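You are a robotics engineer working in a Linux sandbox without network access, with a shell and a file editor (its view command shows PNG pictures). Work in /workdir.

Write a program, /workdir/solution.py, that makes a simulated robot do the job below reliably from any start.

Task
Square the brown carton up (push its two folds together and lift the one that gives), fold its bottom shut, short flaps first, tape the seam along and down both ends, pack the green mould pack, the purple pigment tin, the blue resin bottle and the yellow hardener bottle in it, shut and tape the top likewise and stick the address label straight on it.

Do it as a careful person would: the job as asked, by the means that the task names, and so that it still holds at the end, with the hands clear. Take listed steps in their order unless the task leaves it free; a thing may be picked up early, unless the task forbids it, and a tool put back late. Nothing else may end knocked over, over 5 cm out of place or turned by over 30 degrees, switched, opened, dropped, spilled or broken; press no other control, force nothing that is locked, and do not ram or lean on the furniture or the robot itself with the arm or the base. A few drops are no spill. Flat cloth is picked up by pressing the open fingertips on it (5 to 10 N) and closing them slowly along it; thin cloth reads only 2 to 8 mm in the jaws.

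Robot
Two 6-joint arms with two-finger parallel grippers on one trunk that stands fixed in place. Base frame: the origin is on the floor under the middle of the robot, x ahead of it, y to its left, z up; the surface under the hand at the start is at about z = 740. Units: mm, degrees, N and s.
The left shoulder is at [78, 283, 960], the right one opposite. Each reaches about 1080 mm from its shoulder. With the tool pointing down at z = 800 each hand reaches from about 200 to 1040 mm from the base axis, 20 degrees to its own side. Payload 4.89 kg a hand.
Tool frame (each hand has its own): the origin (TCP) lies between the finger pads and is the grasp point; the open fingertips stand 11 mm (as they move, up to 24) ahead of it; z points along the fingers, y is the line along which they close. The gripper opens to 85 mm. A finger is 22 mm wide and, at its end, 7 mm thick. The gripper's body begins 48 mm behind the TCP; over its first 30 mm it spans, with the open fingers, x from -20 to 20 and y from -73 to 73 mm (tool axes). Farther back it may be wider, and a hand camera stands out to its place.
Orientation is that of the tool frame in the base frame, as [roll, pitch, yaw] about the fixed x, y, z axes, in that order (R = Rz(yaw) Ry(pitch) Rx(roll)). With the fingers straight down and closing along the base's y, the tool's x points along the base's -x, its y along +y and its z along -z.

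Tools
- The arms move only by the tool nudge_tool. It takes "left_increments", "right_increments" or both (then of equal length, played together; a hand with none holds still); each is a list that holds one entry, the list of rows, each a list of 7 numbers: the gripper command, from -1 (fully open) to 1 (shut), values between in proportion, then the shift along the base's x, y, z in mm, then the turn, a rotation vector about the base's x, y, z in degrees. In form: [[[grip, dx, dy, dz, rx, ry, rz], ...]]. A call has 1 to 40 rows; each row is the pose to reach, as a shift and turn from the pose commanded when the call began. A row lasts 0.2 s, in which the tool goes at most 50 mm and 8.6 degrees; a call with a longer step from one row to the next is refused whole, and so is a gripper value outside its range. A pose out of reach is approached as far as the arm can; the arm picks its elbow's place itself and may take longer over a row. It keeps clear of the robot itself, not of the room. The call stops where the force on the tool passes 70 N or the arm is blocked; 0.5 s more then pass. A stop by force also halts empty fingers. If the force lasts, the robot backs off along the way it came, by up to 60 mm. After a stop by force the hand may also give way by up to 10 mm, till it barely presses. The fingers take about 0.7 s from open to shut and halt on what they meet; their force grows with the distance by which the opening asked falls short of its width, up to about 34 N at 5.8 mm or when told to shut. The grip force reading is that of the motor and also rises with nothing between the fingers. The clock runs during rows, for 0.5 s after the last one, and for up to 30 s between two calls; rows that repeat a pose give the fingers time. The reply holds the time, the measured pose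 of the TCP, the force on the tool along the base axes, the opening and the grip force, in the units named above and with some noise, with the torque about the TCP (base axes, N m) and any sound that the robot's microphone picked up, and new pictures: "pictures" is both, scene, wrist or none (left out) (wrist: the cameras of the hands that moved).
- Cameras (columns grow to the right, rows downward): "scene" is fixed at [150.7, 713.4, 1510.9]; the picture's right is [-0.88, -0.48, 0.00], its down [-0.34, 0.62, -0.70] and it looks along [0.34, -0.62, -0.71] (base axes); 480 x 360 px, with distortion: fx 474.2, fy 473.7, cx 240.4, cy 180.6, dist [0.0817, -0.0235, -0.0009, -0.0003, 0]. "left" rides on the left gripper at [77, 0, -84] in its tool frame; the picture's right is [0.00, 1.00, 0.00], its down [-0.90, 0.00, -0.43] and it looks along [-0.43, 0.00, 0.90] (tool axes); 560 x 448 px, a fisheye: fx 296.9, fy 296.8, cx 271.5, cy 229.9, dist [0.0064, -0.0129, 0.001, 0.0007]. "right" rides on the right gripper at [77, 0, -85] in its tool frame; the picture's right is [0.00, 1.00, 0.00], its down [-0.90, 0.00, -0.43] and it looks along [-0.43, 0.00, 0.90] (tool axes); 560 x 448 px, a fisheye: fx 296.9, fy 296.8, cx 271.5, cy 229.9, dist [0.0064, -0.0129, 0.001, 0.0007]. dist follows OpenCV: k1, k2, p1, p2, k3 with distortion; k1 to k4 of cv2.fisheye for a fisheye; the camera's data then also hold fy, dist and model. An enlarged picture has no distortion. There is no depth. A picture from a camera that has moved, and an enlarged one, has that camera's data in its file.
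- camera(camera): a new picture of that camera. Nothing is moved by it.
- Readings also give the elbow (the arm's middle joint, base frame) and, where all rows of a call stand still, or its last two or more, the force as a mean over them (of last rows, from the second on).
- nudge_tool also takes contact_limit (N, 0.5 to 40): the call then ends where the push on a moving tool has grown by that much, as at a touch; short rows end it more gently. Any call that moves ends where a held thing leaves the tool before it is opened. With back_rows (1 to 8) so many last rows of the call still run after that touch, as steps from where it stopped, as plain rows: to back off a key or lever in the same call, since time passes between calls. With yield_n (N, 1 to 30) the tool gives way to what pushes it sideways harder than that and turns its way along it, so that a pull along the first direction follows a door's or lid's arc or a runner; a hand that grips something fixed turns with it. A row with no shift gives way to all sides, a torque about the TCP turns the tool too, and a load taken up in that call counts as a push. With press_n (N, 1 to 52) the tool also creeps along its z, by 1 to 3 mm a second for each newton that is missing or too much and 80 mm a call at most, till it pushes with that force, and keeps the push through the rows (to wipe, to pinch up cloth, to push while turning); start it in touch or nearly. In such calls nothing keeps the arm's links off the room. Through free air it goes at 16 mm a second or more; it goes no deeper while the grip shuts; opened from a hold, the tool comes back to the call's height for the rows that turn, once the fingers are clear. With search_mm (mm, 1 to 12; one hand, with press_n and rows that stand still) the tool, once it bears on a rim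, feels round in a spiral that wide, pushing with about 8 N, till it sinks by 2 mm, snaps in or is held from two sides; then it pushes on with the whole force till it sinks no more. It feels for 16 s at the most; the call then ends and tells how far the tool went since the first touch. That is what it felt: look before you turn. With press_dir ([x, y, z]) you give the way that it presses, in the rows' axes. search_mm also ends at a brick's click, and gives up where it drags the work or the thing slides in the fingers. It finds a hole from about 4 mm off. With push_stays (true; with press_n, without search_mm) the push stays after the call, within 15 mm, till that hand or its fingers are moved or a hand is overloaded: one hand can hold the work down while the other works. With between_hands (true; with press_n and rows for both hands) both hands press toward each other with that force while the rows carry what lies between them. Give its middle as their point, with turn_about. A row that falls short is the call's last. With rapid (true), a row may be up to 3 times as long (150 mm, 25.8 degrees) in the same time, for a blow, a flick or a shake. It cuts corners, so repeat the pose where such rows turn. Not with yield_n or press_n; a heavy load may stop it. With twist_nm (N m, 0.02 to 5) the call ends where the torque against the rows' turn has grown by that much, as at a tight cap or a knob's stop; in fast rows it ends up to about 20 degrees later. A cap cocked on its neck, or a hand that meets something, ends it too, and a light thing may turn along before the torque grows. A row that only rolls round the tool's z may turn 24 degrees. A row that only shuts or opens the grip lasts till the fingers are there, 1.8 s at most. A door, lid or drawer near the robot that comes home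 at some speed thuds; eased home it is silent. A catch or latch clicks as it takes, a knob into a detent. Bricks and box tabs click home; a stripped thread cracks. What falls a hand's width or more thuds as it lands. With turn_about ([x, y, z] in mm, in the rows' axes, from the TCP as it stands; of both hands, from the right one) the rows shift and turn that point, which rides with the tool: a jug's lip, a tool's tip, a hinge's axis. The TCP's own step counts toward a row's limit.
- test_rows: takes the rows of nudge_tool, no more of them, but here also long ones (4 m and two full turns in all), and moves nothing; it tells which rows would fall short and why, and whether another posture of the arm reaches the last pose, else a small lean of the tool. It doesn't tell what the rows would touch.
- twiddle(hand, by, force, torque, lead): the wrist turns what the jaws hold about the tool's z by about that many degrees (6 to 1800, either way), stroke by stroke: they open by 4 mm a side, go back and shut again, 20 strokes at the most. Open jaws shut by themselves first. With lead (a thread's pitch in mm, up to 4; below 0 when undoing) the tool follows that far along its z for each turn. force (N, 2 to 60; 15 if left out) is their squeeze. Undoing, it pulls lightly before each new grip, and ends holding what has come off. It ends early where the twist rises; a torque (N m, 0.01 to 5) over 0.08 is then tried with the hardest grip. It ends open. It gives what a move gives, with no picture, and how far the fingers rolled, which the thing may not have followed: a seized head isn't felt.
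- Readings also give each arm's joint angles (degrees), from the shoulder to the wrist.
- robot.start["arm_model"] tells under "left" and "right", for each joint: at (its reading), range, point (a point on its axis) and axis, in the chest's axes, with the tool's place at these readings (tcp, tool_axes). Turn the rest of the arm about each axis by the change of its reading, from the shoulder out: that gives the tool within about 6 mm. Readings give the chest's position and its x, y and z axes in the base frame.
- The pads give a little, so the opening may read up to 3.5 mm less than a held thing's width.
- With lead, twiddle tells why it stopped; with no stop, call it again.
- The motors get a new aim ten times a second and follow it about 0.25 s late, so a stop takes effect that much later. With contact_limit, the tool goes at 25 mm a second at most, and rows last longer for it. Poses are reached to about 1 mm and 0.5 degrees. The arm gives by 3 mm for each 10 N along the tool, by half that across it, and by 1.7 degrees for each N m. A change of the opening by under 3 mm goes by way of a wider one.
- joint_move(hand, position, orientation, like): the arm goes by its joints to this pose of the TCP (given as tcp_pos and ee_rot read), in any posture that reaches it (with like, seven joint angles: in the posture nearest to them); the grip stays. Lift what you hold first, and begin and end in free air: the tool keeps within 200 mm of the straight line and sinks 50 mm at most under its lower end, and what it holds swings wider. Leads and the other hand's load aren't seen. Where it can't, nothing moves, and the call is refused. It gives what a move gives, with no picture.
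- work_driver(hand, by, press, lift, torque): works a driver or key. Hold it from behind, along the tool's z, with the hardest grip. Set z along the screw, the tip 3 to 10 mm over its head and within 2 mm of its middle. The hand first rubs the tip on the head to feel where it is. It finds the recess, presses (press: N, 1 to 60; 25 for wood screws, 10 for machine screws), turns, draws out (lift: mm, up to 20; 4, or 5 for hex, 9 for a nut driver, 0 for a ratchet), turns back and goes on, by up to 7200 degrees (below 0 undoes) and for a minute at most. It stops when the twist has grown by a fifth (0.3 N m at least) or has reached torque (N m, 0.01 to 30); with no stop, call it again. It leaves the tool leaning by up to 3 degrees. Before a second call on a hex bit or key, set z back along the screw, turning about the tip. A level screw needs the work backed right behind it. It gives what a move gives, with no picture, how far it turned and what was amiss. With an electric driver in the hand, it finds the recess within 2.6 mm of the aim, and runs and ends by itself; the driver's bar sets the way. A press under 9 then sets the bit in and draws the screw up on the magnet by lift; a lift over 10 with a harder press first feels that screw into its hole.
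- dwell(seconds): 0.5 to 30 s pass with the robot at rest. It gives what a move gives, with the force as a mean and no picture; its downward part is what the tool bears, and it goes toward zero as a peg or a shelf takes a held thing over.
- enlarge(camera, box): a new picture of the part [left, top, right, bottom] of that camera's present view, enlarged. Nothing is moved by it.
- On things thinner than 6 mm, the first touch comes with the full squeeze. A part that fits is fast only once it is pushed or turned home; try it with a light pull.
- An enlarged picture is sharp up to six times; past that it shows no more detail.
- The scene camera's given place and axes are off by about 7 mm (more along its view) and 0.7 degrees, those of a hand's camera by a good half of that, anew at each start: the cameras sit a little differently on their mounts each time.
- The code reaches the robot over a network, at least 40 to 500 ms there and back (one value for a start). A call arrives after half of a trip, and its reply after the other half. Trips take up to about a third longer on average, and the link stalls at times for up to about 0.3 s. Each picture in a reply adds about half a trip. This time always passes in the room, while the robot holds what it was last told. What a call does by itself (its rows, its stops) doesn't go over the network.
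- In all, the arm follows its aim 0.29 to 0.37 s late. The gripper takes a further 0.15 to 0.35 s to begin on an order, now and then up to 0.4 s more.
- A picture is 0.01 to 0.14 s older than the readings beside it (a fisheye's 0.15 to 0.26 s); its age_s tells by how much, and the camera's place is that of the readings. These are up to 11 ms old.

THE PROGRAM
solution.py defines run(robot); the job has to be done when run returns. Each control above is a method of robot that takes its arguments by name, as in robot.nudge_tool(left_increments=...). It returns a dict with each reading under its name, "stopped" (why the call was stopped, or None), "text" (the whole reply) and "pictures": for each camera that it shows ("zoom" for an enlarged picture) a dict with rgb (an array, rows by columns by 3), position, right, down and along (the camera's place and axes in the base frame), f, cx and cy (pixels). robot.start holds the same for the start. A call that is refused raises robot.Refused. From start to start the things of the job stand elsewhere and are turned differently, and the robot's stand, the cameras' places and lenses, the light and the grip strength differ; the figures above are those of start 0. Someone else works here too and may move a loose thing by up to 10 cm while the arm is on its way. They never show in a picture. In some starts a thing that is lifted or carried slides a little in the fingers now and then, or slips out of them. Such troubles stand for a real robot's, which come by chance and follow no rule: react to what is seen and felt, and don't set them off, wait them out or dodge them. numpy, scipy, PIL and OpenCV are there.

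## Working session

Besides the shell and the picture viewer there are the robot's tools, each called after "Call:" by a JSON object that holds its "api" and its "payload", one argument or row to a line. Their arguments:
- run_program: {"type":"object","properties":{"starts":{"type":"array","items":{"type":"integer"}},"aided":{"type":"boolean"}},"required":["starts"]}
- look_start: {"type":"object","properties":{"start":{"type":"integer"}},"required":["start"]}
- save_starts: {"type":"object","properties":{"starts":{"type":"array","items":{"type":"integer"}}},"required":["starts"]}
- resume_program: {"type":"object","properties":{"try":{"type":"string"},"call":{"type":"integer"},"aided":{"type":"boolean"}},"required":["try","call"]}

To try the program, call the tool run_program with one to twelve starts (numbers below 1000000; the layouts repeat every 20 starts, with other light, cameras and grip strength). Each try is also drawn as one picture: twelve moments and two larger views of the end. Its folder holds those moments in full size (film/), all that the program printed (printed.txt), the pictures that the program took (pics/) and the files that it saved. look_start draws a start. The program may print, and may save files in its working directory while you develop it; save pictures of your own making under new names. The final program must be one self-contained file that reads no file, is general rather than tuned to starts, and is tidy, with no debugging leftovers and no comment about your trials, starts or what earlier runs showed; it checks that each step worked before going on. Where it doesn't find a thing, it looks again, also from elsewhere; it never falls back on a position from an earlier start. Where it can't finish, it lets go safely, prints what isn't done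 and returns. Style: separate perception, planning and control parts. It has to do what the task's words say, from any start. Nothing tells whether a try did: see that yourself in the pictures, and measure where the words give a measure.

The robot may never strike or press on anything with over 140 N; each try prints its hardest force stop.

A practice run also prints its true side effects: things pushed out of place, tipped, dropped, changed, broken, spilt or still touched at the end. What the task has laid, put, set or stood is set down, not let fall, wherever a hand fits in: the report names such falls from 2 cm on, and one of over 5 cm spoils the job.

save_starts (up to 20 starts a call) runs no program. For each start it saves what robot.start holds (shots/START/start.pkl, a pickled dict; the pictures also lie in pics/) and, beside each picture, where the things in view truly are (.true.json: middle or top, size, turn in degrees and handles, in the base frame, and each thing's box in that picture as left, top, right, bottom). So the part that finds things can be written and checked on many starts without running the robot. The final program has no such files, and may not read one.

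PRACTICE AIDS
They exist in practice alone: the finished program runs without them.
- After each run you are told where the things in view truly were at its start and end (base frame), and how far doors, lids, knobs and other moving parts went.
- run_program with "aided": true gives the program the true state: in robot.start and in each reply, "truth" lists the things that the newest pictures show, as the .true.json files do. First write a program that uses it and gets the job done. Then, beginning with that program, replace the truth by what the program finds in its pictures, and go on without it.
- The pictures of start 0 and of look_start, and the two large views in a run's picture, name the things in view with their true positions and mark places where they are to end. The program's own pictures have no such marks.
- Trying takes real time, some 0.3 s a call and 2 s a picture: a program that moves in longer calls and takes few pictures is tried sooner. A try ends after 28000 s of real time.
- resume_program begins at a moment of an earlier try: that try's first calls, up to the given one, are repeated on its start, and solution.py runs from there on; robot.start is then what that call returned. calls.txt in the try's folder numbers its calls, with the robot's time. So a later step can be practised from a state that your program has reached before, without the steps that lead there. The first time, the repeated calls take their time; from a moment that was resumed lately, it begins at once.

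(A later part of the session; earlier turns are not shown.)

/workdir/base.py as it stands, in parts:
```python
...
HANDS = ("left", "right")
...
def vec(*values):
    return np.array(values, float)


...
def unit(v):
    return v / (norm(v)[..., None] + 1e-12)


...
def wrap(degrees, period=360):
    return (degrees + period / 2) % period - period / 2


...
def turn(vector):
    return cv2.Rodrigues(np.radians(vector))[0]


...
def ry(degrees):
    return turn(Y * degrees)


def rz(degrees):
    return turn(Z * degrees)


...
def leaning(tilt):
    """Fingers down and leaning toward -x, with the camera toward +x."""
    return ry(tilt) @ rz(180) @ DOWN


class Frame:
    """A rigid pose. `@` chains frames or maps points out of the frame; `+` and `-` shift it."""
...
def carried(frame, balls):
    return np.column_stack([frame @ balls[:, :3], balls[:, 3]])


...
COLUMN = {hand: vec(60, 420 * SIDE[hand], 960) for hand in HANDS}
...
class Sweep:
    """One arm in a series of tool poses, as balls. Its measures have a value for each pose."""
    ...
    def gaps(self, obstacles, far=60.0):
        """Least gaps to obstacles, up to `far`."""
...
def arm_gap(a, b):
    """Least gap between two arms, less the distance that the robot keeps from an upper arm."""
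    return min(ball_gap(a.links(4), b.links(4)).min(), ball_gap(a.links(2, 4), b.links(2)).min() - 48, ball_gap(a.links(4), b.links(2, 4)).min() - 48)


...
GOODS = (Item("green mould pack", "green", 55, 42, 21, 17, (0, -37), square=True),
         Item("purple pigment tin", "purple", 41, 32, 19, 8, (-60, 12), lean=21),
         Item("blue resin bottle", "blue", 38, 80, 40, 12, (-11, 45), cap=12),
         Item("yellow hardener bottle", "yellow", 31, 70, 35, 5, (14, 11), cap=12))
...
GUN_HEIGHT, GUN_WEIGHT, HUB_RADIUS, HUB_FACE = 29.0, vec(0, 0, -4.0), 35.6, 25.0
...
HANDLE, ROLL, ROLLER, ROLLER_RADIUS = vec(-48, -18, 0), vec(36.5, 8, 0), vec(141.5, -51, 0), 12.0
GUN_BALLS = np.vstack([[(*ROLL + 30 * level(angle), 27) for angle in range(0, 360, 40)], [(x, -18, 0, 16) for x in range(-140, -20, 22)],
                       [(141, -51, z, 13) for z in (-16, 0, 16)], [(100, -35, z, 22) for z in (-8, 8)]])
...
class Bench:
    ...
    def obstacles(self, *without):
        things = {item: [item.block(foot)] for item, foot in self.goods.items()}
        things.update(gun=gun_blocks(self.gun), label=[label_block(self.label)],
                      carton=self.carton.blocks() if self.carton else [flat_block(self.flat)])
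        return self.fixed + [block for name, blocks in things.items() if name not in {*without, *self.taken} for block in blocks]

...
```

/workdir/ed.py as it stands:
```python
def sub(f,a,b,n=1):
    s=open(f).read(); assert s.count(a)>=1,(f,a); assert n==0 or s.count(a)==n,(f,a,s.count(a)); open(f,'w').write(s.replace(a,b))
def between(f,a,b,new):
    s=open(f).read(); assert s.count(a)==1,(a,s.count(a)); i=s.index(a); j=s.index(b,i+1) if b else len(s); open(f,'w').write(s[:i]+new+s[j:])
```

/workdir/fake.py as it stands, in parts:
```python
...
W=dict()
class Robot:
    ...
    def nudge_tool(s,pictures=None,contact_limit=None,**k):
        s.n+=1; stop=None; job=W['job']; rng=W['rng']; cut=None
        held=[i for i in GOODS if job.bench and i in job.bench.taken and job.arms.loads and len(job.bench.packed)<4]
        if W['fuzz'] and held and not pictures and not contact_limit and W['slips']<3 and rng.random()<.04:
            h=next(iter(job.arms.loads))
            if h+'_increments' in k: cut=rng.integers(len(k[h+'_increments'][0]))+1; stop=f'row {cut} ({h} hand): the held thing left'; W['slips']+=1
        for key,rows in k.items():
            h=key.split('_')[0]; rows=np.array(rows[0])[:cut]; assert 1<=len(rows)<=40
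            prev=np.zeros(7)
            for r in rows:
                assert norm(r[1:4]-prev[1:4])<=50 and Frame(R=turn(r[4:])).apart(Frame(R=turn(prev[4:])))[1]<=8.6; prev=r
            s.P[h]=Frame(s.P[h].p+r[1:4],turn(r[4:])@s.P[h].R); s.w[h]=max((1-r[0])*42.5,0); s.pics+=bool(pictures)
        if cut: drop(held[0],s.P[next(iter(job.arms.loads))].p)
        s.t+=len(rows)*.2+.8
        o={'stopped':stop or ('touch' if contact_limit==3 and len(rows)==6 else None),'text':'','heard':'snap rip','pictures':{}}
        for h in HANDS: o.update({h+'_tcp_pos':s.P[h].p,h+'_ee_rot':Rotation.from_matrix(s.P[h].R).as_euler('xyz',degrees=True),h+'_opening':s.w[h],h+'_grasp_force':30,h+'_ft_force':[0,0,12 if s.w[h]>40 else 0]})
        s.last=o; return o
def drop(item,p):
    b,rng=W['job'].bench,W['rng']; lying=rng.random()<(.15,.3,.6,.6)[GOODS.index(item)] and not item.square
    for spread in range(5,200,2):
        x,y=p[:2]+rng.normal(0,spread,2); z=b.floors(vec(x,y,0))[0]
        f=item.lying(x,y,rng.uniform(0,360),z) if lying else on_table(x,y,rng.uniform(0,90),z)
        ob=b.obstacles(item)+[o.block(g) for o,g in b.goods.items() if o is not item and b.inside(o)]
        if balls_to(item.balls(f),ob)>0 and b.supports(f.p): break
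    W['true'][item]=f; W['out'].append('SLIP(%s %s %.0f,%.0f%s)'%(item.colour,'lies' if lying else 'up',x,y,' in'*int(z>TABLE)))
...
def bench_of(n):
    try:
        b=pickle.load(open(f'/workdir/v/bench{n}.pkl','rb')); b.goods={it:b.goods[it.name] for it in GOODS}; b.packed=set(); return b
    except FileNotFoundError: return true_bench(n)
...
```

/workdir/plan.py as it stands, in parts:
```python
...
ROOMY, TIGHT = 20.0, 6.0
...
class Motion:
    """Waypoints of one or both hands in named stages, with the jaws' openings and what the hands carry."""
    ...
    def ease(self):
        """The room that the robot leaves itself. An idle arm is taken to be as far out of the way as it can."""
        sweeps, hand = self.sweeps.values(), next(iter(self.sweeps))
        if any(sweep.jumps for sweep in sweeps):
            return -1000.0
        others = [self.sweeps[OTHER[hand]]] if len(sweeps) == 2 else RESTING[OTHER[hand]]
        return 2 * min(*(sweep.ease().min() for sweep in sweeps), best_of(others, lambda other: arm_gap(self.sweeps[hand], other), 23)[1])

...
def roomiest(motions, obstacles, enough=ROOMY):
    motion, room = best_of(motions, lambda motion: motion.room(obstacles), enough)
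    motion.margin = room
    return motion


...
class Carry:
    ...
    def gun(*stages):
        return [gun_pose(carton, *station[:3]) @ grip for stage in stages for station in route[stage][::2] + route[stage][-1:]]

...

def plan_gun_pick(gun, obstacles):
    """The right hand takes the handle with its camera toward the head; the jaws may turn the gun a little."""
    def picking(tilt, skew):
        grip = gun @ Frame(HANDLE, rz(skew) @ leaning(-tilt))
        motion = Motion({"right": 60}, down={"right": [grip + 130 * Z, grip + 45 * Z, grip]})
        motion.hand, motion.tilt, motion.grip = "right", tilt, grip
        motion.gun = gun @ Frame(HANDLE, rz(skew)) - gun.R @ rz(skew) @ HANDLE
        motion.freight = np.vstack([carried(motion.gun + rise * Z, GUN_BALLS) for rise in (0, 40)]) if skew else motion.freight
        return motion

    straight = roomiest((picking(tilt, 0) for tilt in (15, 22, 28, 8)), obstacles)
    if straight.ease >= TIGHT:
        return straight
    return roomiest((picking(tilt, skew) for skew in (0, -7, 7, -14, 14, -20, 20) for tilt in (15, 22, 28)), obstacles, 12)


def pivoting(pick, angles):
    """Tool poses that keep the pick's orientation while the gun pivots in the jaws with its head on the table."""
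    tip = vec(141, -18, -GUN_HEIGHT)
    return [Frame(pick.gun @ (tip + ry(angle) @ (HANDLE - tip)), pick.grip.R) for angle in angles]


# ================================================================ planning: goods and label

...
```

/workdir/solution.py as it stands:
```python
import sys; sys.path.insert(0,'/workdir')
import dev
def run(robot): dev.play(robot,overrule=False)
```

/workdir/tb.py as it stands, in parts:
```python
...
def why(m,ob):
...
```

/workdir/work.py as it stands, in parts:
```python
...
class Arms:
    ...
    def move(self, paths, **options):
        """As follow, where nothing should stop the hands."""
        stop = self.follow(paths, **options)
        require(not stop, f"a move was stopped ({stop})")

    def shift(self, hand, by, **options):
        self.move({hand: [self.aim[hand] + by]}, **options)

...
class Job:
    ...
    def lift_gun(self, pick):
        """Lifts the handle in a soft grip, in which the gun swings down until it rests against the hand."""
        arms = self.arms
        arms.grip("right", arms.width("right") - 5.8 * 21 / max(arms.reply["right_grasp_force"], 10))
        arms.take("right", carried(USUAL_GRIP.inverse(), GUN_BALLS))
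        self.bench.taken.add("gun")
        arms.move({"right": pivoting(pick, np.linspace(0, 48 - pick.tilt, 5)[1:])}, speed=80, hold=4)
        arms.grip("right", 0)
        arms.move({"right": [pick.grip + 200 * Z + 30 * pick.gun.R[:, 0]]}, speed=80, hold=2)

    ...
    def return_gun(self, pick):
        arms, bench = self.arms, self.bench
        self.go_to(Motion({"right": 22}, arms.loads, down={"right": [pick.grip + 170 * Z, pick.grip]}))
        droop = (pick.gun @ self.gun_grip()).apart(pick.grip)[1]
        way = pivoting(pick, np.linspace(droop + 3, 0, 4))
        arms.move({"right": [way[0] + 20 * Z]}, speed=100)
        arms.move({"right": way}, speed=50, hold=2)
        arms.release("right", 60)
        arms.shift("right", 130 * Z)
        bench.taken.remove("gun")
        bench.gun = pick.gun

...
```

```bash
cd /workdir && cat > e1.py <<'E'
from ed import *
sub('fake.py','''        for key,rows in k.items():
            h=key''','''        paths={}
        for key,rows in k.items():
            h=key''')
sub('fake.py','''            s.P[h]=Frame(''','''            paths[h]=[Frame(s.P[h].p+r[1:4],turn(r[4:])@s.P[h].R) for r in rows]
            s.P[h]=Frame(''')
sub('fake.py','''        if cut: drop(''','''        if job.bench and not pictures:
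            sw={h:Sweep(h,paths.get(h,[s.P[h]]*len(rows)),max(s.w[h],22*(h in job.arms.loads)),job.arms.loads.get(h) if not contact_limit else None) for h in HANDS}
            worst=dict(ease=min(sw[h].ease().min() for h in paths),arms=arm_gap(*sw.values()),fixed=min(sw[h].gaps(job.bench.fixed).min() for h in paths))
            for name,v in worst.items():
                if v<0:
                    import traceback; st=[f for f in traceback.extract_stack() if f.filename.endswith('work.py') and f.name not in('follow','move','shift','grip')]
                    W['out'].append('!%s%.0f@%s:%d'%(name,v,st[-1].name,st[-1].lineno))
        if cut: drop(''')
between('plan.py','def plan_gun_pick(','# ================================================================ planning: goods','''def pivoting(gun, grip, angles):
    """Tool poses that keep the grip's orientation while the gun pivots in the jaws with its head on the table."""
    tip = vec(141, -18, -GUN_HEIGHT)
    return [Frame(gun @ (tip + ry(angle) @ (HANDLE - tip)), grip.R) for angle in angles]


def plan_gun_pick(gun, obstacles):
    """The right hand takes the handle with its camera toward the head; the jaws may turn the gun a little."""
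    def picking(tilt, skew):
        grip = gun @ Frame(HANDLE, rz(skew) @ leaning(-tilt))
        turned = gun @ Frame(HANDLE, rz(skew)) - gun.R @ rz(skew) @ HANDLE
        inward = unit((COLUMN["right"] - grip.p) * (1, 1, 0))
        motion = Motion({"right": 60}, down={"right": [grip + 130 * Z + 15 * inward, grip + 45 * Z, grip]},
                        pivot={"right": pivoting(turned, grip, np.linspace(0, 48 - tilt, 5)[1:])}, up={"right": [grip + 190 * Z + 40 * inward]})
        motion.hand, motion.tilt, motion.grip, motion.gun = "right", tilt, grip, turned
        motion.freight = np.vstack([carried(turned + rise * Z, GUN_BALLS) for rise in (0, 40)]) if skew else motion.freight
        return motion

    straight = roomiest((picking(tilt, 0) for tilt in (15, 22, 28, 8)), obstacles)
    if straight.ease >= TIGHT:
        return straight
    return roomiest((picking(tilt, skew) for skew in (0, -7, 7, -14, 14, -20, 20) for tilt in (15, 22, 28)), obstacles, 12)


''')
sub('work.py','''arms.move({"right": pivoting(pick, np.linspace(0, 48 - pick.tilt, 5)[1:])}, speed=80, hold=4)''','''arms.move(pick["pivot"], speed=80, hold=4)''')
sub('work.py','''arms.move({"right": [pick.grip + 200 * Z + 30 * pick.gun.R[:, 0]]}, speed=80, hold=2)''','''arms.move(pick["up"], speed=80, hold=2)''')
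sub('work.py','''down={"right": [pick.grip + 170 * Z, pick.grip]}))''','''down={"right": [*pick["up"]["right"], pick.grip]}))''')
sub('work.py','''way = pivoting(pick, np''','''way = pivoting(pick.gun, pick.grip, np''')
sub('work.py','''        arms.shift("right", 130 * Z)
        bench.taken.remove("gun")''','''        arms.move({"right": pick["down"]["right"][1::-1]})
        bench.taken.remove("gun")''')
E
python3 e1.py; cat > t2.py <<'E'
from fake import *
for n in range(20):
    b=bench_of(n); m=plan_gun_pick(b.gun,b.obstacles('gun','carton',*GOODS))
    print(n,b.gun.p[:2],round(b.gun.yaw),'tilt',m.tilt,'skew %.0f'%wrap(m.gun.yaw-b.gun.yaw),'margin %.0f'%m.margin,why(m,b.obstacles('gun','carton',*GOODS))[:60])
E
OMP_NUM_THREADS=1 python3 t2.py
```

```text
0 [463.5 332.5] -2 tilt 15 skew 0 margin 45 r lim107(j0@3/13) self495 fore100 trunk60 table64 | ob 129 c
1 [537.  262.5] -1 tilt 15 skew 0 margin 45 r lim145(j0@3/13) self497 fore102 trunk60 table64 | ob 165 c
2 [539.2 377.2] 1 tilt 15 skew 0 margin 45 r lim105(j2@9/13) self492 fore101 trunk60 table64 | ob 204 c
3 [503. 263.] 3 tilt 15 skew 0 margin 45 r lim136(j0@3/13) self498 fore102 trunk60 table64 | ob 212 [
4 [445.  231.2] -4 tilt 15 skew 0 margin 45 r lim121(j0@3/13) self498 fore100 trunk60 table64 | ob 137 c
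5 [590. 364.] -3 tilt 15 skew 0 margin 45 r lim57(j2@9/13) self491 fore101 trunk60 table64 | ob 143 [ 
6 [388.  260.5] -1 tilt 15 skew 0 margin 45 r lim96(j0@3/13) self498 fore100 trunk60 table64 | ob 131 cl
7 [381.  246.2] 1 tilt 15 skew 0 margin 45 r lim97(j0@3/13) self499 fore100 trunk60 table64 | ob 136 cl
8 [459. 393.] 3 tilt 15 skew 0 margin 45 r lim97(j0@3/13) self493 fore100 trunk60 table64 | ob 262 [ 
9 [411. 333.] 0 tilt 15 skew 0 margin 45 r lim90(j0@3/13) self495 fore100 trunk60 table64 | ob 220 [ 
10 [471. 333.] -5 tilt 15 skew 0 margin 45 r lim107(j0@3/13) self494 fore99 trunk60 table64 | ob 257 [ 
11 [474.5 238.8] 50 tilt 15 skew 7 margin 22 r lim11(j5@9/14) self498 fore119 trunk60 table64 | ob 65 [ 1
12 [420. 328.] -3 tilt 15 skew 0 margin 37 r lim93(j0@3/13) self495 fore99 trunk60 table64 | ob 300 [ 1
13 [557.2 433. ] 6 tilt 28 skew 0 margin 45 r lim78(j2@9/14) self495 fore86 trunk60 table58 | ob 198 clu
14 [502. 434.] -2 tilt 28 skew 0 margin 26 r lim85(j0@3/14) self493 fore81 trunk60 table58 | ob 208 [ 1
15 [543.8 326. ] 1 tilt 15 skew 0 margin 45 r lim133(j0@3/13) self495 fore102 trunk60 table64 | ob 197 c
16 [525.8 336.2] 35 tilt 15 skew 0 margin 45 r lim33(j5@9/14) self499 fore113 trunk60 table64 | ob 199 [ 
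17 [501. 316.] -3 tilt 15 skew 0 margin 45 r lim121(j0@3/13) self495 fore100 trunk60 table64 | ob 215 [
18 [596. 379.] 8 tilt 15 skew 0 margin 45 r lim27(j2@9/14) self491 fore104 trunk60 table64 | ob 130 [ 
19 [438. 232.] -6 tilt 15 skew 0 margin 45 r lim117(j0@3/13) self498 fore99 trunk60 table64 | ob 291 [ 
```

```bash
cd /workdir && export OMP_NUM_THREADS=1; (python3 fake.py $(seq 20 2 58) > v/f0.txt 2>&1 &) ; (python3 fake.py $(seq 21 2 59) > v/f1.txt 2>&1 &); for s in 21 26 35 24; do echo == $s; grep -E "find_held_label|find_stuck|find_grip|find_skew|find_tape|anywhere" runs/048_start$s/log.txt | sed 's/np.float64//g; s/ \+/ /g' | cut -c1-120; done
```

```text
== 21
 find_skew [448.6 -52.3 808.5] yaw 89.9 skew 1.0 score 0.43
 find_skew [465.2 32.5 856. ] yaw 90.5 skew 0.0 score 0.37
 find_skew [465.4 32.7 856. ] yaw -14.8 skew 2.0 score 0.44
 find_grip [-54.7 -17.6 -5.3] -34.5
 find_grip [-54.7 -19.4 -5.9] -34.2
 find_grip [-55.1 -16.6 -5.2] -35.9
 find_tape [(1.0), (1.0), (1.0)]
 find_skew [514.4 41.5 837.4] yaw -8.6 skew -1.0 score 0.43
 find_skew [517.1 55.9 792.8] yaw 179.5 skew 2.0 score 0.44
 find_grip [-53.3 -18. -4.3] -36.5
 find_grip [-53.4 -19.4 -5.8] -36.7
 find_grip [-53.8 -16. -5. ] -35.8
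 find_tape [(1.0), (1.0), (1.0)]
 find_held_label [ 2.5 -0.3 0. ] -0.8
 find_stuck_label [-0.2 -1.3 0. ] 0.0
== 26
 anywhere green mould pack (array([ 573.7, -192. , 761. ]), 'axis', array([ 0., 0., 10.]), 'yaw 1') true [[574.0, -193.0
 find_skew [ 401.6 -105.3 808.5] yaw 54.2 skew 0.0 score 0.41
 find_skew [488. 55.7 808.5] yaw 110.6 skew 0.0 score 0.44
 find_skew [487.7 55.3 856. ] yaw 110.8 skew 0.0 score 0.39
 find_skew [490.6 57.4 856. ] yaw 1.1 skew 1.0 score 0.37
 find_grip [-54.6 -18.9 -4.1] -37.1
 find_grip [-56.4 -17.6 -2.2] -36.6
 find_grip [-54.8 -17.7 -5.1] -36.6
 find_tape [(1.0), (1.0), (1.0)]
 find_skew [520. 59.1 837.4] yaw 0.0 skew -1.0 score 0.40
 find_skew [487.6 54.7 792.8] yaw -178.8 skew -1.0 score 0.43
 anywhere yellow hardener bottle (array([498.6, 73.9, 780.8]), 'axis', array([ 0., 0., 10.]), 'yaw 0') true [[499.0, 73.
 find_grip [-54.6 -19.9 -4.9] -35.1
 find_grip [-56.5 -17.8 -3.8] -34.7
 find_grip [-55.5 -17.4 -6. ] -34.0
 find_tape [(1.0), (1.0), (1.0)]
 find_held_label [ 7.2 -1.9 0. ] 0.4
 find_stuck_label [-0.6 2.1 0. ] 1.0
== 35
 find_skew [568.7 56.5 808.5] yaw 138.9 skew 1.0 score 0.48
 find_skew [515.5 31.4 808.5] yaw 89.6 skew 2.0 score 0.42
 find_skew [514.4 31.8 856. ] yaw 90.2 skew -1.0 score 0.40
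 find_skew [514.5 30.6 856. ] yaw -0.1 skew -1.0 score 0.40
 find_grip [-51.7 -18.6 -4.5] -35.7
 find_grip [-53.2 -16.9 -6. ] -36.1
 find_grip [-52.1 -17.6 -4.9] -35.0
 find_tape [(1.0), (1.0), (1.0)]
 find_skew [488.1 37.4 836.3] yaw -0.1 skew 2.0 score 0.43
 find_skew [511.6 30. 792.8] yaw -179.9 skew 0.0 score 0.46
 find_grip [-52.1 -18.8 -4.3] -35.6
 find_grip [-53.7 -16.9 -5.8] -35.9
 find_grip [-52.6 -17.8 -4.7] -35.0
 find_tape [(1.0), (1.0), (1.0)]
 find_held_label [ 3.1 -1.6 -0. ] -0.0
 find_stuck_label [1.5 3. 0. ] 0.0
== 24
 find_skew [410.3 -88.4 808.5] yaw 73.0 skew -1.0 score 0.41
 find_skew [465.8 -22. 808.5] yaw 90.6 skew 1.0 score 0.42
 find_skew [465. -18.5 856. ] yaw 90.7 skew 0.0 score 0.41
 find_skew [465.5 -17.5 856. ] yaw -14.4 skew 3.0 score 0.44
 find_grip [-53.9 -17.7 -4.8] -34.7
 find_grip [-55.5 -18. -6. ] -34.6
 find_grip [-57. -16. -6.2] -31.2
 find_tape [(1.0), (1.0), (1.0)]
 find_skew [489.4 -19. 838.6] yaw -22.5 skew 0.0 score 0.47
 find_skew [466.4 6.4 792.8] yaw 148.1 skew 2.0 score 0.49
 anywhere yellow hardener bottle (array([ 271.9, -158.2, 755.5]), 'axis', array([ 0.1, 10. , 0. ]), 'yaw -1') true [[271
 anywhere yellow hardener bottle (array([ 306.9, -196.8, 755.5]), 'axis', array([10. , 0.2, 0. ]), 'yaw -89') true [[306
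 anywhere yellow hardener bottle (array([ 348.9, -197.5, 775. ]), 'axis', array([ 0., 0., 10.]), 'yaw 0') true [[348.0, 
 find_grip [-55.2 -18. -5.6] -34.6
```

```bash
cd /workdir && grep -n "yellow" runs/048_start24/log.txt | cut -c1-200 | head -20
```

```text
47:   find yellow hardener bottle got-true [-2.5 -1.2] 0.0 | known-true [-1.5 -0.5] 0.0 | got-known [-1.  -0.8] 0.0 0.1s
48:   approached yellow hardener bottle margin 15
52:   find yellow hardener bottle got-true [-2.2 -1. ] 0.0 | known-true [-1.5 -0.5] 0.0 | got-known [-0.8 -0.5] 0.0 0.1s
63:   ** moved yellow hardener bottle [552.0, -232.0, 775.0] -> [270.0, -212.0, 775.0] yaw -113.0 157.0 tilt 0
65:   find yellow hardener bottle got-true [-1.2  0.2] 0.0 | known-true [ 0.5 -0.5] 0.0 | got-known [-1.8  0.8] 0.0 0.1s
417:===== 10 pack the yellow hardener bottle after call 247
421:   find yellow hardener bottle got-true [-1.8 -0.5] 0.0 | known-true [-1.2  0.2] 0.0 | got-known [-0.5 -0.8] 0.0 0.1s
422:   approached yellow hardener bottle margin 45
426:   find yellow hardener bottle got-true [-1.5 -0.5] 0.0 | known-true [-1.2  0.2] 0.0 | got-known [-0.2 -0.8] 0.0 0.1s
434:   ** moved yellow hardener bottle [270.0, -212.0, 775.0] -> [271.0, -158.0, 755.0] yaw 157.0 -178.0 tilt 90
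436:   anywhere yellow hardener bottle (array([ 271.9, -158.2,  755.5]), 'axis', array([ 0.1, 10. ,  0. ]), 'yaw -1') true [[271.0, -158.0, 755.0], -178.0, 90]
449:   find yellow hardener bottle got-true None | known-true None | got-known [-0.5 -1. ] 0.0 0.2s
450:   approached yellow hardener bottle margin 27
454:   find yellow hardener bottle got-true None | known-true None | got-known [ 0.1 -1.5] 0.0 0.2s
465:   ** moved yellow hardener bottle [271.0, -158.0, 755.0] -> [306.0, -197.0, 755.0] yaw -178.0 91.0 tilt 90
467:   find yellow hardener bottle got-true None | known-true None | got-known [-2.5 -5.6] 0.0 0.2s
471:   anywhere yellow hardener bottle (array([ 306.9, -196.8,  755.5]), 'axis', array([10. ,  0.2,  0. ]), 'yaw -89') true [[306.0, -197.0, 755.0], 91.0, 90]
475:   find yellow hardener bottle got-true None | known-true None | got-known [ 1.5 -3. ] 0.0 0.2s
476:   approached yellow hardener bottle margin 24
480:   find yellow hardener bottle got-true None | known-true None | got-known [ 3.5 -3.5] 0.0 0.2s
```

```bash
cd /workdir && cat > build.py <<'E'
"""joins the modules into one file"""
import re,sys
parts=[open('base.py').read().rstrip()]+[re.sub(r'^from (base|eyes|plan) import \*\n','',open(f+'.py').read(),flags=re.M).strip() for f in ('eyes','plan','work')]
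open(sys.argv[1] if len(sys.argv)>1 else 'solution.py','w').write('\n\n\n'.join(parts)+'\n')
E
python3 build.py v/sol.py && wc v/sol.py && cat eyes.py | sed -n 1,330p
```

```text
  2658  15846 131122 v/sol.py
from base import *

# ================================================================ perception: pictures


COLOURS = {  # log red/green and log blue/green against the table's wood, their spread, log brightness from and to
    "green": (-0.51, -0.02, 0.11, -0.9, 1), "purple": (0.15, 0.82, 0.17, -1.2, 1), "blue": (-0.56, 0.62, 0.17, -1, 1),
    "yellow": (0.03, -0.85, 0.25, -0.9, 1), "red": (0.68, 0.16, 0.2, -0.8, 1), "orange": (0.19, -0.38, 0.13, -1, 1),
    "white": (-0.16, 0.22, 0.08, 0.25, 2), "dark": (-0.2, 0.27, 0.1, -2, -0.1), "mat": (0.06, 0.38, 0.08, -0.6, 1),
    "cap": (-0.16, 0.22, 0.14, -0.5, 2), "wood": (0.0, -0.01, 0.07, -0.9, 1), "card": (0.02, -0.06, 0.04, -0.9, 1)}


def remembered(method):
    """Keeps an object's latest few results of a method."""
    @functools.wraps(method)
    def recall(self, key):
        store = vars(self).setdefault("results", {})
        result = store[method, key] = store.pop((method, key)) if (method, key) in store else method(self, key)
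        if len(store) > 4:
            del store[next(iter(store))]
        return result
    return recall


class Image:
    """Colours and edges of an image whose `project` maps points to pixels."""

    def logs(self):
        return np.log((self.rgb + 4.0) / (self.wood + 4)).astype(np.float32)

    @remembered
    def colour(self, name):
        """How well each pixel shows a colour, from 0 to 1."""
        red, blue, spread, darkest, brightest = COLOURS[name]
        logs = cv2.GaussianBlur(self.logs, (0, 0), 0.7)
        off = ((logs[..., 0] - logs[..., 1] - red) ** 2 + (logs[..., 2] - logs[..., 1] - blue) ** 2) / spread ** 2
        bright = logs.max(-1)
        return (self.open / (1 + off ** 2) * np.clip(np.minimum(bright - darkest, brightest - bright) * 6, 0, 1)).astype(np.float32)

    @remembered
    def tint(self, name):
        """As `colour`, but the strong colours also count in deep shade."""
        hue, logs = vec(*COLOURS[name][:2]), cv2.GaussianBlur(self.logs, (0, 0), 0.7)
        if norm(hue) < 0.4:
            return self.colour(name)
        along, across = np.moveaxis((logs[..., ::2] - logs[..., 1:2]) @ np.array([hue, hue[::-1] * (1, -1)]).T / dot(hue, hue), -1, 0)
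        return (np.clip((along - 0.42) / 0.3, 0, 1) * np.clip(3 - 6 * np.abs(across) / np.maximum(along, 0.7), 0, 1)).astype(np.float32)

    @remembered
    def edges(self, blur):
        """Edge strength from 0 to 1, as a vector at twice the edge's angle."""
        logs = cv2.GaussianBlur(self.logs, (0, 0), 0.9)
        across, down = (cv2.Sobel(logs, cv2.CV_32F, *order, scale=1 / 8) for order in ((1, 0), (0, 1)))
        field = np.dstack([dot(across, across) - dot(down, down), 2 * dot(across, down)])
        size = norm(field)[..., None] + 1e-9
        field = field / size * (np.sqrt(size) / (np.sqrt(size) + 0.04)) * self.open[..., None]
        return cv2.GaussianBlur(field.astype(np.float32), (0, 0), blur) * np.float32(np.sqrt(max(1, blur / 1.5)))


class Mosaic(Image):
    """The bench from straight above at one height: the median of all pictures."""

    def __init__(self, pictures, z, step=2.0):
        self.grid, self.step, self.wood = plane_grid(*BENCH, step, z), step, vec(120, 100, 75)
        layers = np.full((len(pictures), *self.grid.shape), np.inf, np.float32)
        for layer, picture in zip(layers, pictures):
            pixels = picture.project(self.grid)
            shown, logs = sample(picture.open, pixels) > 0.99, sample(picture.logs, pixels)
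            layer[shown] = (logs - logs[..., 1:2] * (1, 0, 1))[shown]
        count = np.isfinite(layers[..., :1]).sum(0)
        layers.sort(0)
        middle = np.nan_to_num(np.take_along_axis(layers, count[None] // 2 % len(layers), 0)[0], posinf=0)
        self.open, self.logs = (count[..., 0] > 0).astype(np.float32), (middle + middle[..., 1:2] * (1, 0, 1)).astype(np.float32)

    def project(self, points):
        return (points[..., 1::-1] - self.grid[0, 0, 1::-1]) / self.step


class Picture(Image):
    """A picture of a hand's camera, with its geometry."""

    def __init__(self, hand, data, mount, wood):
        self.hand, self.rgb = hand, np.ascontiguousarray(data["rgb"])
        self.given = Frame(data["position"], turn(rotvec(np.column_stack([data["right"], data["down"], data["along"]]))))
        self.frame = self.given @ mount
        self.focal, self.middle = vec(data["f"], data.get("fy", data["f"])), vec(data["cx"], data["cy"])
        self.dist = data["dist"]
        self.open = np.ones(self.rgb.shape[:2], np.float32)
        self.wood = wood

    def stretch(self, angle):
        return 1 + angle ** 2 * np.polyval(self.dist[::-1], angle ** 2)

    def project(self, points):
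        local = (points - self.frame.p) @ self.frame.R
        off = np.hypot(local[..., 0], local[..., 1]) + 1e-9
        angle = np.minimum(np.arctan2(off, local[..., 2]), 1.5)
        return self.middle + self.focal * local[..., :2] * (angle * self.stretch(angle) / off)[..., None]

    def sights(self, pixels):
        """Directions of pixels in the camera's own axes."""
        flat = (pixels - self.middle) / self.focal
        angle = off = norm(flat) + 1e-9
        for _ in range(5):
            angle = off / self.stretch(angle)
        return np.concatenate([flat * (np.sin(angle) / off)[..., None], np.cos(angle)[..., None]], -1)

    def at_height(self, pixels, z):
        rays = self.sights(pixels) @ self.frame.R.T
        return self.frame.p + rays * ((z - self.frame.p[2]) / rays[..., 2:])

    def hide(self, balls):
        """Marks what the robot's own parts cover, and the dark rim of the lens."""
        rows, columns = self.open.shape
        rays = self.sights(np.stack(np.meshgrid(np.arange(2, columns, 4), np.arange(2, rows, 4)), -1))
        local = (balls[:, :3] - self.frame.p) @ self.frame.R
        near = norm(local) > balls[:, 3] + 8
        limit = np.sqrt(1 - ((balls[near, 3] + 3) / norm(local[near])) ** 2)
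        covered = (rays @ unit(local[near]).T > limit).any(-1) | (rays[..., 2] < cos(58))
        self.open = cv2.resize((~covered).astype(np.float32), (columns, rows), interpolation=cv2.INTER_NEAREST)


def sample(image, pixels):
    """Values of an image at any array of pixels, zero outside it."""
    flat = pixels.reshape(-1, 2).astype(np.float32)
    padded = np.resize(flat, (len(flat) // 512 + 1, 512, 2))
    values = cv2.remap(image, padded, None, cv2.INTER_LINEAR)
    return values.reshape(-1, *image.shape[2:])[:len(flat)].reshape(*pixels.shape[:-1], *image.shape[2:])


def plane_grid(x_range, y_range, step, z=TABLE):
    return np.stack(np.broadcast_arrays(np.arange(*x_range, step)[:, None], np.arange(*y_range, step)[None], z), -1).astype(float)


BENCH = (150, 1100), (-620, 620)


def calibrate(pictures):
    """How each camera really sits on its mount, from features seen in several pictures."""
    grid, sift, found = plane_grid(*BENCH, 1.25), cv2.SIFT_create(1200, contrastThreshold=0.02), []
    for picture in pictures:
        pixels = picture.project(grid)
        grey = cv2.cvtColor(picture.rgb, cv2.COLOR_RGB2GRAY)
        view = sample(cv2.convertScaleAbs(grey, alpha=110 / np.median(grey)), pixels)
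        mask = cv2.erode((sample(picture.open, pixels) > 0.99).astype(np.uint8), np.ones((15, 15)))
        keys, codes = sift.detectAndCompute(view, mask)
        places = sample(grid.astype(np.float32), np.array([key.pt for key in keys]) - 0.25)
        found.append((picture.sights(picture.project(places)), codes, places))
    pairs = []
    for i, j in zip(*np.triu_indices(len(pictures), 1)):
        (sights_i, codes_i, places_i), (sights_j, codes_j, places_j) = found[i], found[j]
        matches = [(m.queryIdx, m.trainIdx) for m, n in cv2.BFMatcher().knnMatch(codes_i, codes_j, k=2) if m.distance < 0.7 * n.distance]
        matches = np.array([(a, b) for a, b in matches if norm(places_i[a] - places_j[b]) < 120]).reshape(-1, 2).astype(int)
        if len(matches) > 5 and norm(pictures[i].given.p - pictures[j].given.p) > 60:
            pairs.append((pictures[i], pictures[j], sights_i[matches[:, 0]], sights_j[matches[:, 1]]))

    def mounts(values):
        return {hand: Frame(part[:3], turn(part[3:] / 10)) for hand, part in zip(HANDS, values.reshape(2, 6))}

    def misses(values):
        mount, errors = mounts(values), [values / 10]
        for one, other, sights_a, sights_b in pairs:
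            a, b = one.given @ mount[one.hand], other.given @ mount[other.hand]
            rays_a, rays_b, base = sights_a @ a.R.T, sights_b @ b.R.T, unit(b.p - a.p)
            normal_a, normal_b = np.cross(base, rays_a), np.cross(base, rays_b)
            errors.append(300 * dot(normal_a, rays_b) / np.hypot(norm(normal_a), norm(normal_b)))
        return np.concatenate(errors)

    values = np.zeros(12)
    for scale in (3.0, 1.0, 0.3):
        values = least_squares(misses, values, loss="cauchy", f_scale=scale, max_nfev=20).x
    return mounts(values)


def wood_colour(pictures):
    """The colour of the table's wood in one camera, for its white balance."""
    grid = plane_grid((300, 800), (-200, 350), 6.0)
    logs = np.log(np.vstack([sample(p.rgb, p.project(grid))[sample(p.open, p.project(grid)) > 0.99] for p in pictures]) + 1.0)
    logs = logs[(np.abs(logs[:, 0] - logs[:, 2] - 0.55) < 0.35) & (np.diff(logs) < 0).all(1)]
    return np.exp(np.median(logs - logs[:, 1:2], 0) + np.median(logs[:, 1]))


# ================================================================ perception: matching


def match_colours(pictures, marks, window, yaws, step, base=TABLE):
    """Scores a thing's marks (colour, height, points, weight) all over a window. Returns scores, places and yaws."""
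    margin = int(max(norm(points).max() for _, _, points, _ in marks) / step) + 1
    ranges = [(low - margin * step, high + margin * step) for low, high in window]
    layers = {}
    for height in {height for _, height, _, _ in marks}:
        grid = plane_grid(*ranges, step, base + height)
        pixels = [picture.project(grid) for picture in pictures]
        seen = sum(sample(picture.open, at) for picture, at in zip(pictures, pixels))
        for colour in {colour for colour, at, _, _ in marks if at == height}:
            layers[colour, height] = sum(sample(p.colour(colour), at) for p, at in zip(pictures, pixels)) / (seen + 0.03 * len(pictures))
    places = grid[margin:-margin, margin:-margin, :2]
    scores = np.zeros((len(yaws), *places.shape[:2]), np.float32)
    for score, yaw in zip(scores, yaws):
        for colour, height, points, weight in marks:
            for i, j in np.rint(points @ rz(yaw)[:2].T / step).astype(int) + margin:
                score += weight / len(points) * layers[colour, height][i:i + len(score), j:j + score.shape[1]]
    return scores.max(0), places, np.asarray(yaws)[scores.argmax(0)]


def spot(pictures, marks, window, yaws, step=4.0, base=TABLE, allowed=None):
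    """The best match of a thing's marks, and its score."""
    scores, places, turns = match_colours(pictures, marks, window, yaws, step, base)
    if allowed is not None:
        scores = np.where(allowed(places), scores, -1)
    best = np.unravel_index(scores.argmax(), scores.shape)
    fine = turns[best] + np.arange(-4, 4.1, 1) * (len(yaws) > 1)
    scores, places, turns = match_colours(pictures, marks, around(places[best], 2 * step), np.unique(fine), 1.0, base)
    scores = cv2.GaussianBlur(scores, (0, 0), 1.0)
    best = np.unravel_index(scores.argmax(), scores.shape)
    return on_table(*places[best], turns[best], base), float(scores[best])


def around(place, reach):
    return [(middle - reach, middle + reach) for middle in place[:2]]


def line(start, end, gap=8.0):
    """Points along an edge, each with the edge's direction."""
    start, end = vec(*start), vec(*end)
    count = max(2, int(norm(end - start) / gap))
    return np.array([(start + (end - start) * (k + 0.5) / count, unit(end - start)) for k in range(count)])


def outline(corners, gap=8.0):
    return np.vstack([line(a, b, gap) for a, b in zip(corners, np.roll(corners, -1, 0))])


def circle(radius, z, x=0, y=0, count=20):
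    angles = np.arange(count) * 360 / count
    return np.stack([vec(x, y, z) + radius * level(angles), level(angles + 90)], 1)


def rectangle(x_range, y_range, z, gap=8.0):
    return outline([(x_range[i], y_range[j], z) for i, j in ((0, 0), (0, 1), (1, 1), (1, 0))], gap)


def edge_strength(image, points, directions, blur):
    """How strongly an image shows an edge at each point, along its direction."""
    pixels = image.project(points)
    way = unit(image.project(points + directions) - pixels)
    field = sample(image.edges(blur), pixels)
    return field[..., 0] * (way[..., 1] ** 2 - way[..., 0] ** 2) - field[..., 1] * 2 * way[..., 0] * way[..., 1]


def match_edges(views, pose, moves, blur):
    """Mean edge strength for shifts and turns (x, y, yaw) of a pose in its own plane. A view is an image and its edges."""
    total, count = 0, 0
    c, s = cos(moves[:, 2:]), sin(moves[:, 2:])
    for image, edges in views:
        x, y, z = np.moveaxis(edges, -1, 0).reshape(3, 1, -1)
        turned = np.stack([c * x - s * y, s * x + c * y, z + 0 * c], -1).reshape(len(moves), len(edges), 2, 3)
        points = pose @ (turned[:, :, 0] + (moves * (1, 1, 0))[:, None])
        total, count = total + edge_strength(image, points, turned[:, :, 1] @ pose.R.T, blur).sum(1), count + len(edges)
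    return total / max(count, 1)


def lattice(reach, step, turn_reach, turn_step):
    shifts, turns = (np.arange(-int(r / s), int(r / s) + 1) * s for r, s in ((reach, step), (turn_reach, turn_step)))
    return np.stack(np.meshgrid(shifts, shifts, turns), -1).reshape(-1, 3)


def align(views, pose, reach, turn_reach=0.0):
    """Shifts and turns a pose until its edges lie on those in the pictures. Returns it with its score."""
    radius = max(norm(edges[:, 0, :2]).max(initial=10) for _, edges in views)
    step = np.clip(reach / 6, 1, 6)
    while True:
        turn_step = np.degrees(step / radius) * 1.3
        moves = lattice(reach, step, turn_reach, turn_step)
        scores = np.concatenate([match_edges(views, pose, part, max(0.7, round(step * 0.6, 1))) for part in np.array_split(moves, len(moves) // 400 + 1)])
        pose = pose @ on_table(*moves[scores.argmax()], 0)
        if step < 0.4:
            return pose, float(scores.max())
        reach, step, turn_reach = 1.51 * step, step / 2, 1.51 * turn_step * (turn_reach > 0)


def contour(pixels, count=36):
    """Evenly spaced pixels round the convex hull of some."""
    hull = cv2.convexHull(pixels.astype(np.float32))[:, 0]
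    hull = np.vstack([hull, hull[:1]])
    marks = np.concatenate([[0], np.cumsum(norm(np.diff(hull, axis=0)))])
    return np.stack([np.interp(np.linspace(0, marks[-1], count, endpoint=False), marks, axis) for axis in hull.T], -1)


def match_silhouettes(pictures, parts, pose, shifts, depths):
    """For shifts of a pose, how much more of their colours its convex parts (colour, points, weight) show inside their outlines than outside."""
    scores = np.zeros(len(shifts))
    for colour, points, weight in parts:
        points, total, count = pose @ points, 0, 8.0
        for picture in pictures:
            rim, middle = contour(picture.project(points)), points.mean(0)
            slides = (picture.project(middle + shifts) - picture.project(middle))[:, None, None]
            inner, outer = (rim + sign * vec(*depths)[:, None, None] * (rim - rim.mean(0)) + slides for sign in (-1, 1))
            shown = sample(picture.open, inner) * sample(picture.open, outer)
            contrast = shown * (sample(picture.tint(colour), inner) - sample(picture.tint(colour), outer))
            total, count = total + contrast.mean(1).sum(1), count + shown.mean(1).sum(1)
        scores += weight * total / count
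    return scores


def fit_silhouettes(pictures, parts, poses, reach, step, depths):
    """The best of some poses, each shifted by up to `reach`, and its score."""
    shifts = lattice(reach, step, 0, 1)
    scores = np.array([match_silhouettes(pictures, parts, pose, shifts, depths) for pose in poses])
    pose, shift = np.unravel_index(scores.argmax(), scores.shape)
    return poses[pose] + shifts[shift], float(scores.max())


class Cameras:
    """Turns replies into pictures, with what was learnt about each hand's camera."""

    def __init__(self):
        self.mounts, self.wood = {hand: Frame() for hand in HANDS}, {hand: vec(120, 100, 75) for hand in HANDS}

    def pictures(self, reply, loads):
        parts = np.vstack([Sweep(hand, [tool_pose(reply, hand)], min(reply[hand + "_opening"], 85), loads.get(hand)).balls[0] for hand in HANDS])
        pictures = [Picture(hand, reply["pictures"][hand], self.mounts[hand], self.wood[hand]) for hand in HANDS if hand in reply["pictures"]]
        for picture in pictures:
            picture.hide(parts)
        return pictures

    def learn(self, replies):
        """Calibrates from replies that show the bench, and returns their pictures."""
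        pictures = [picture for reply in replies for picture in self.pictures(reply, {})]
```

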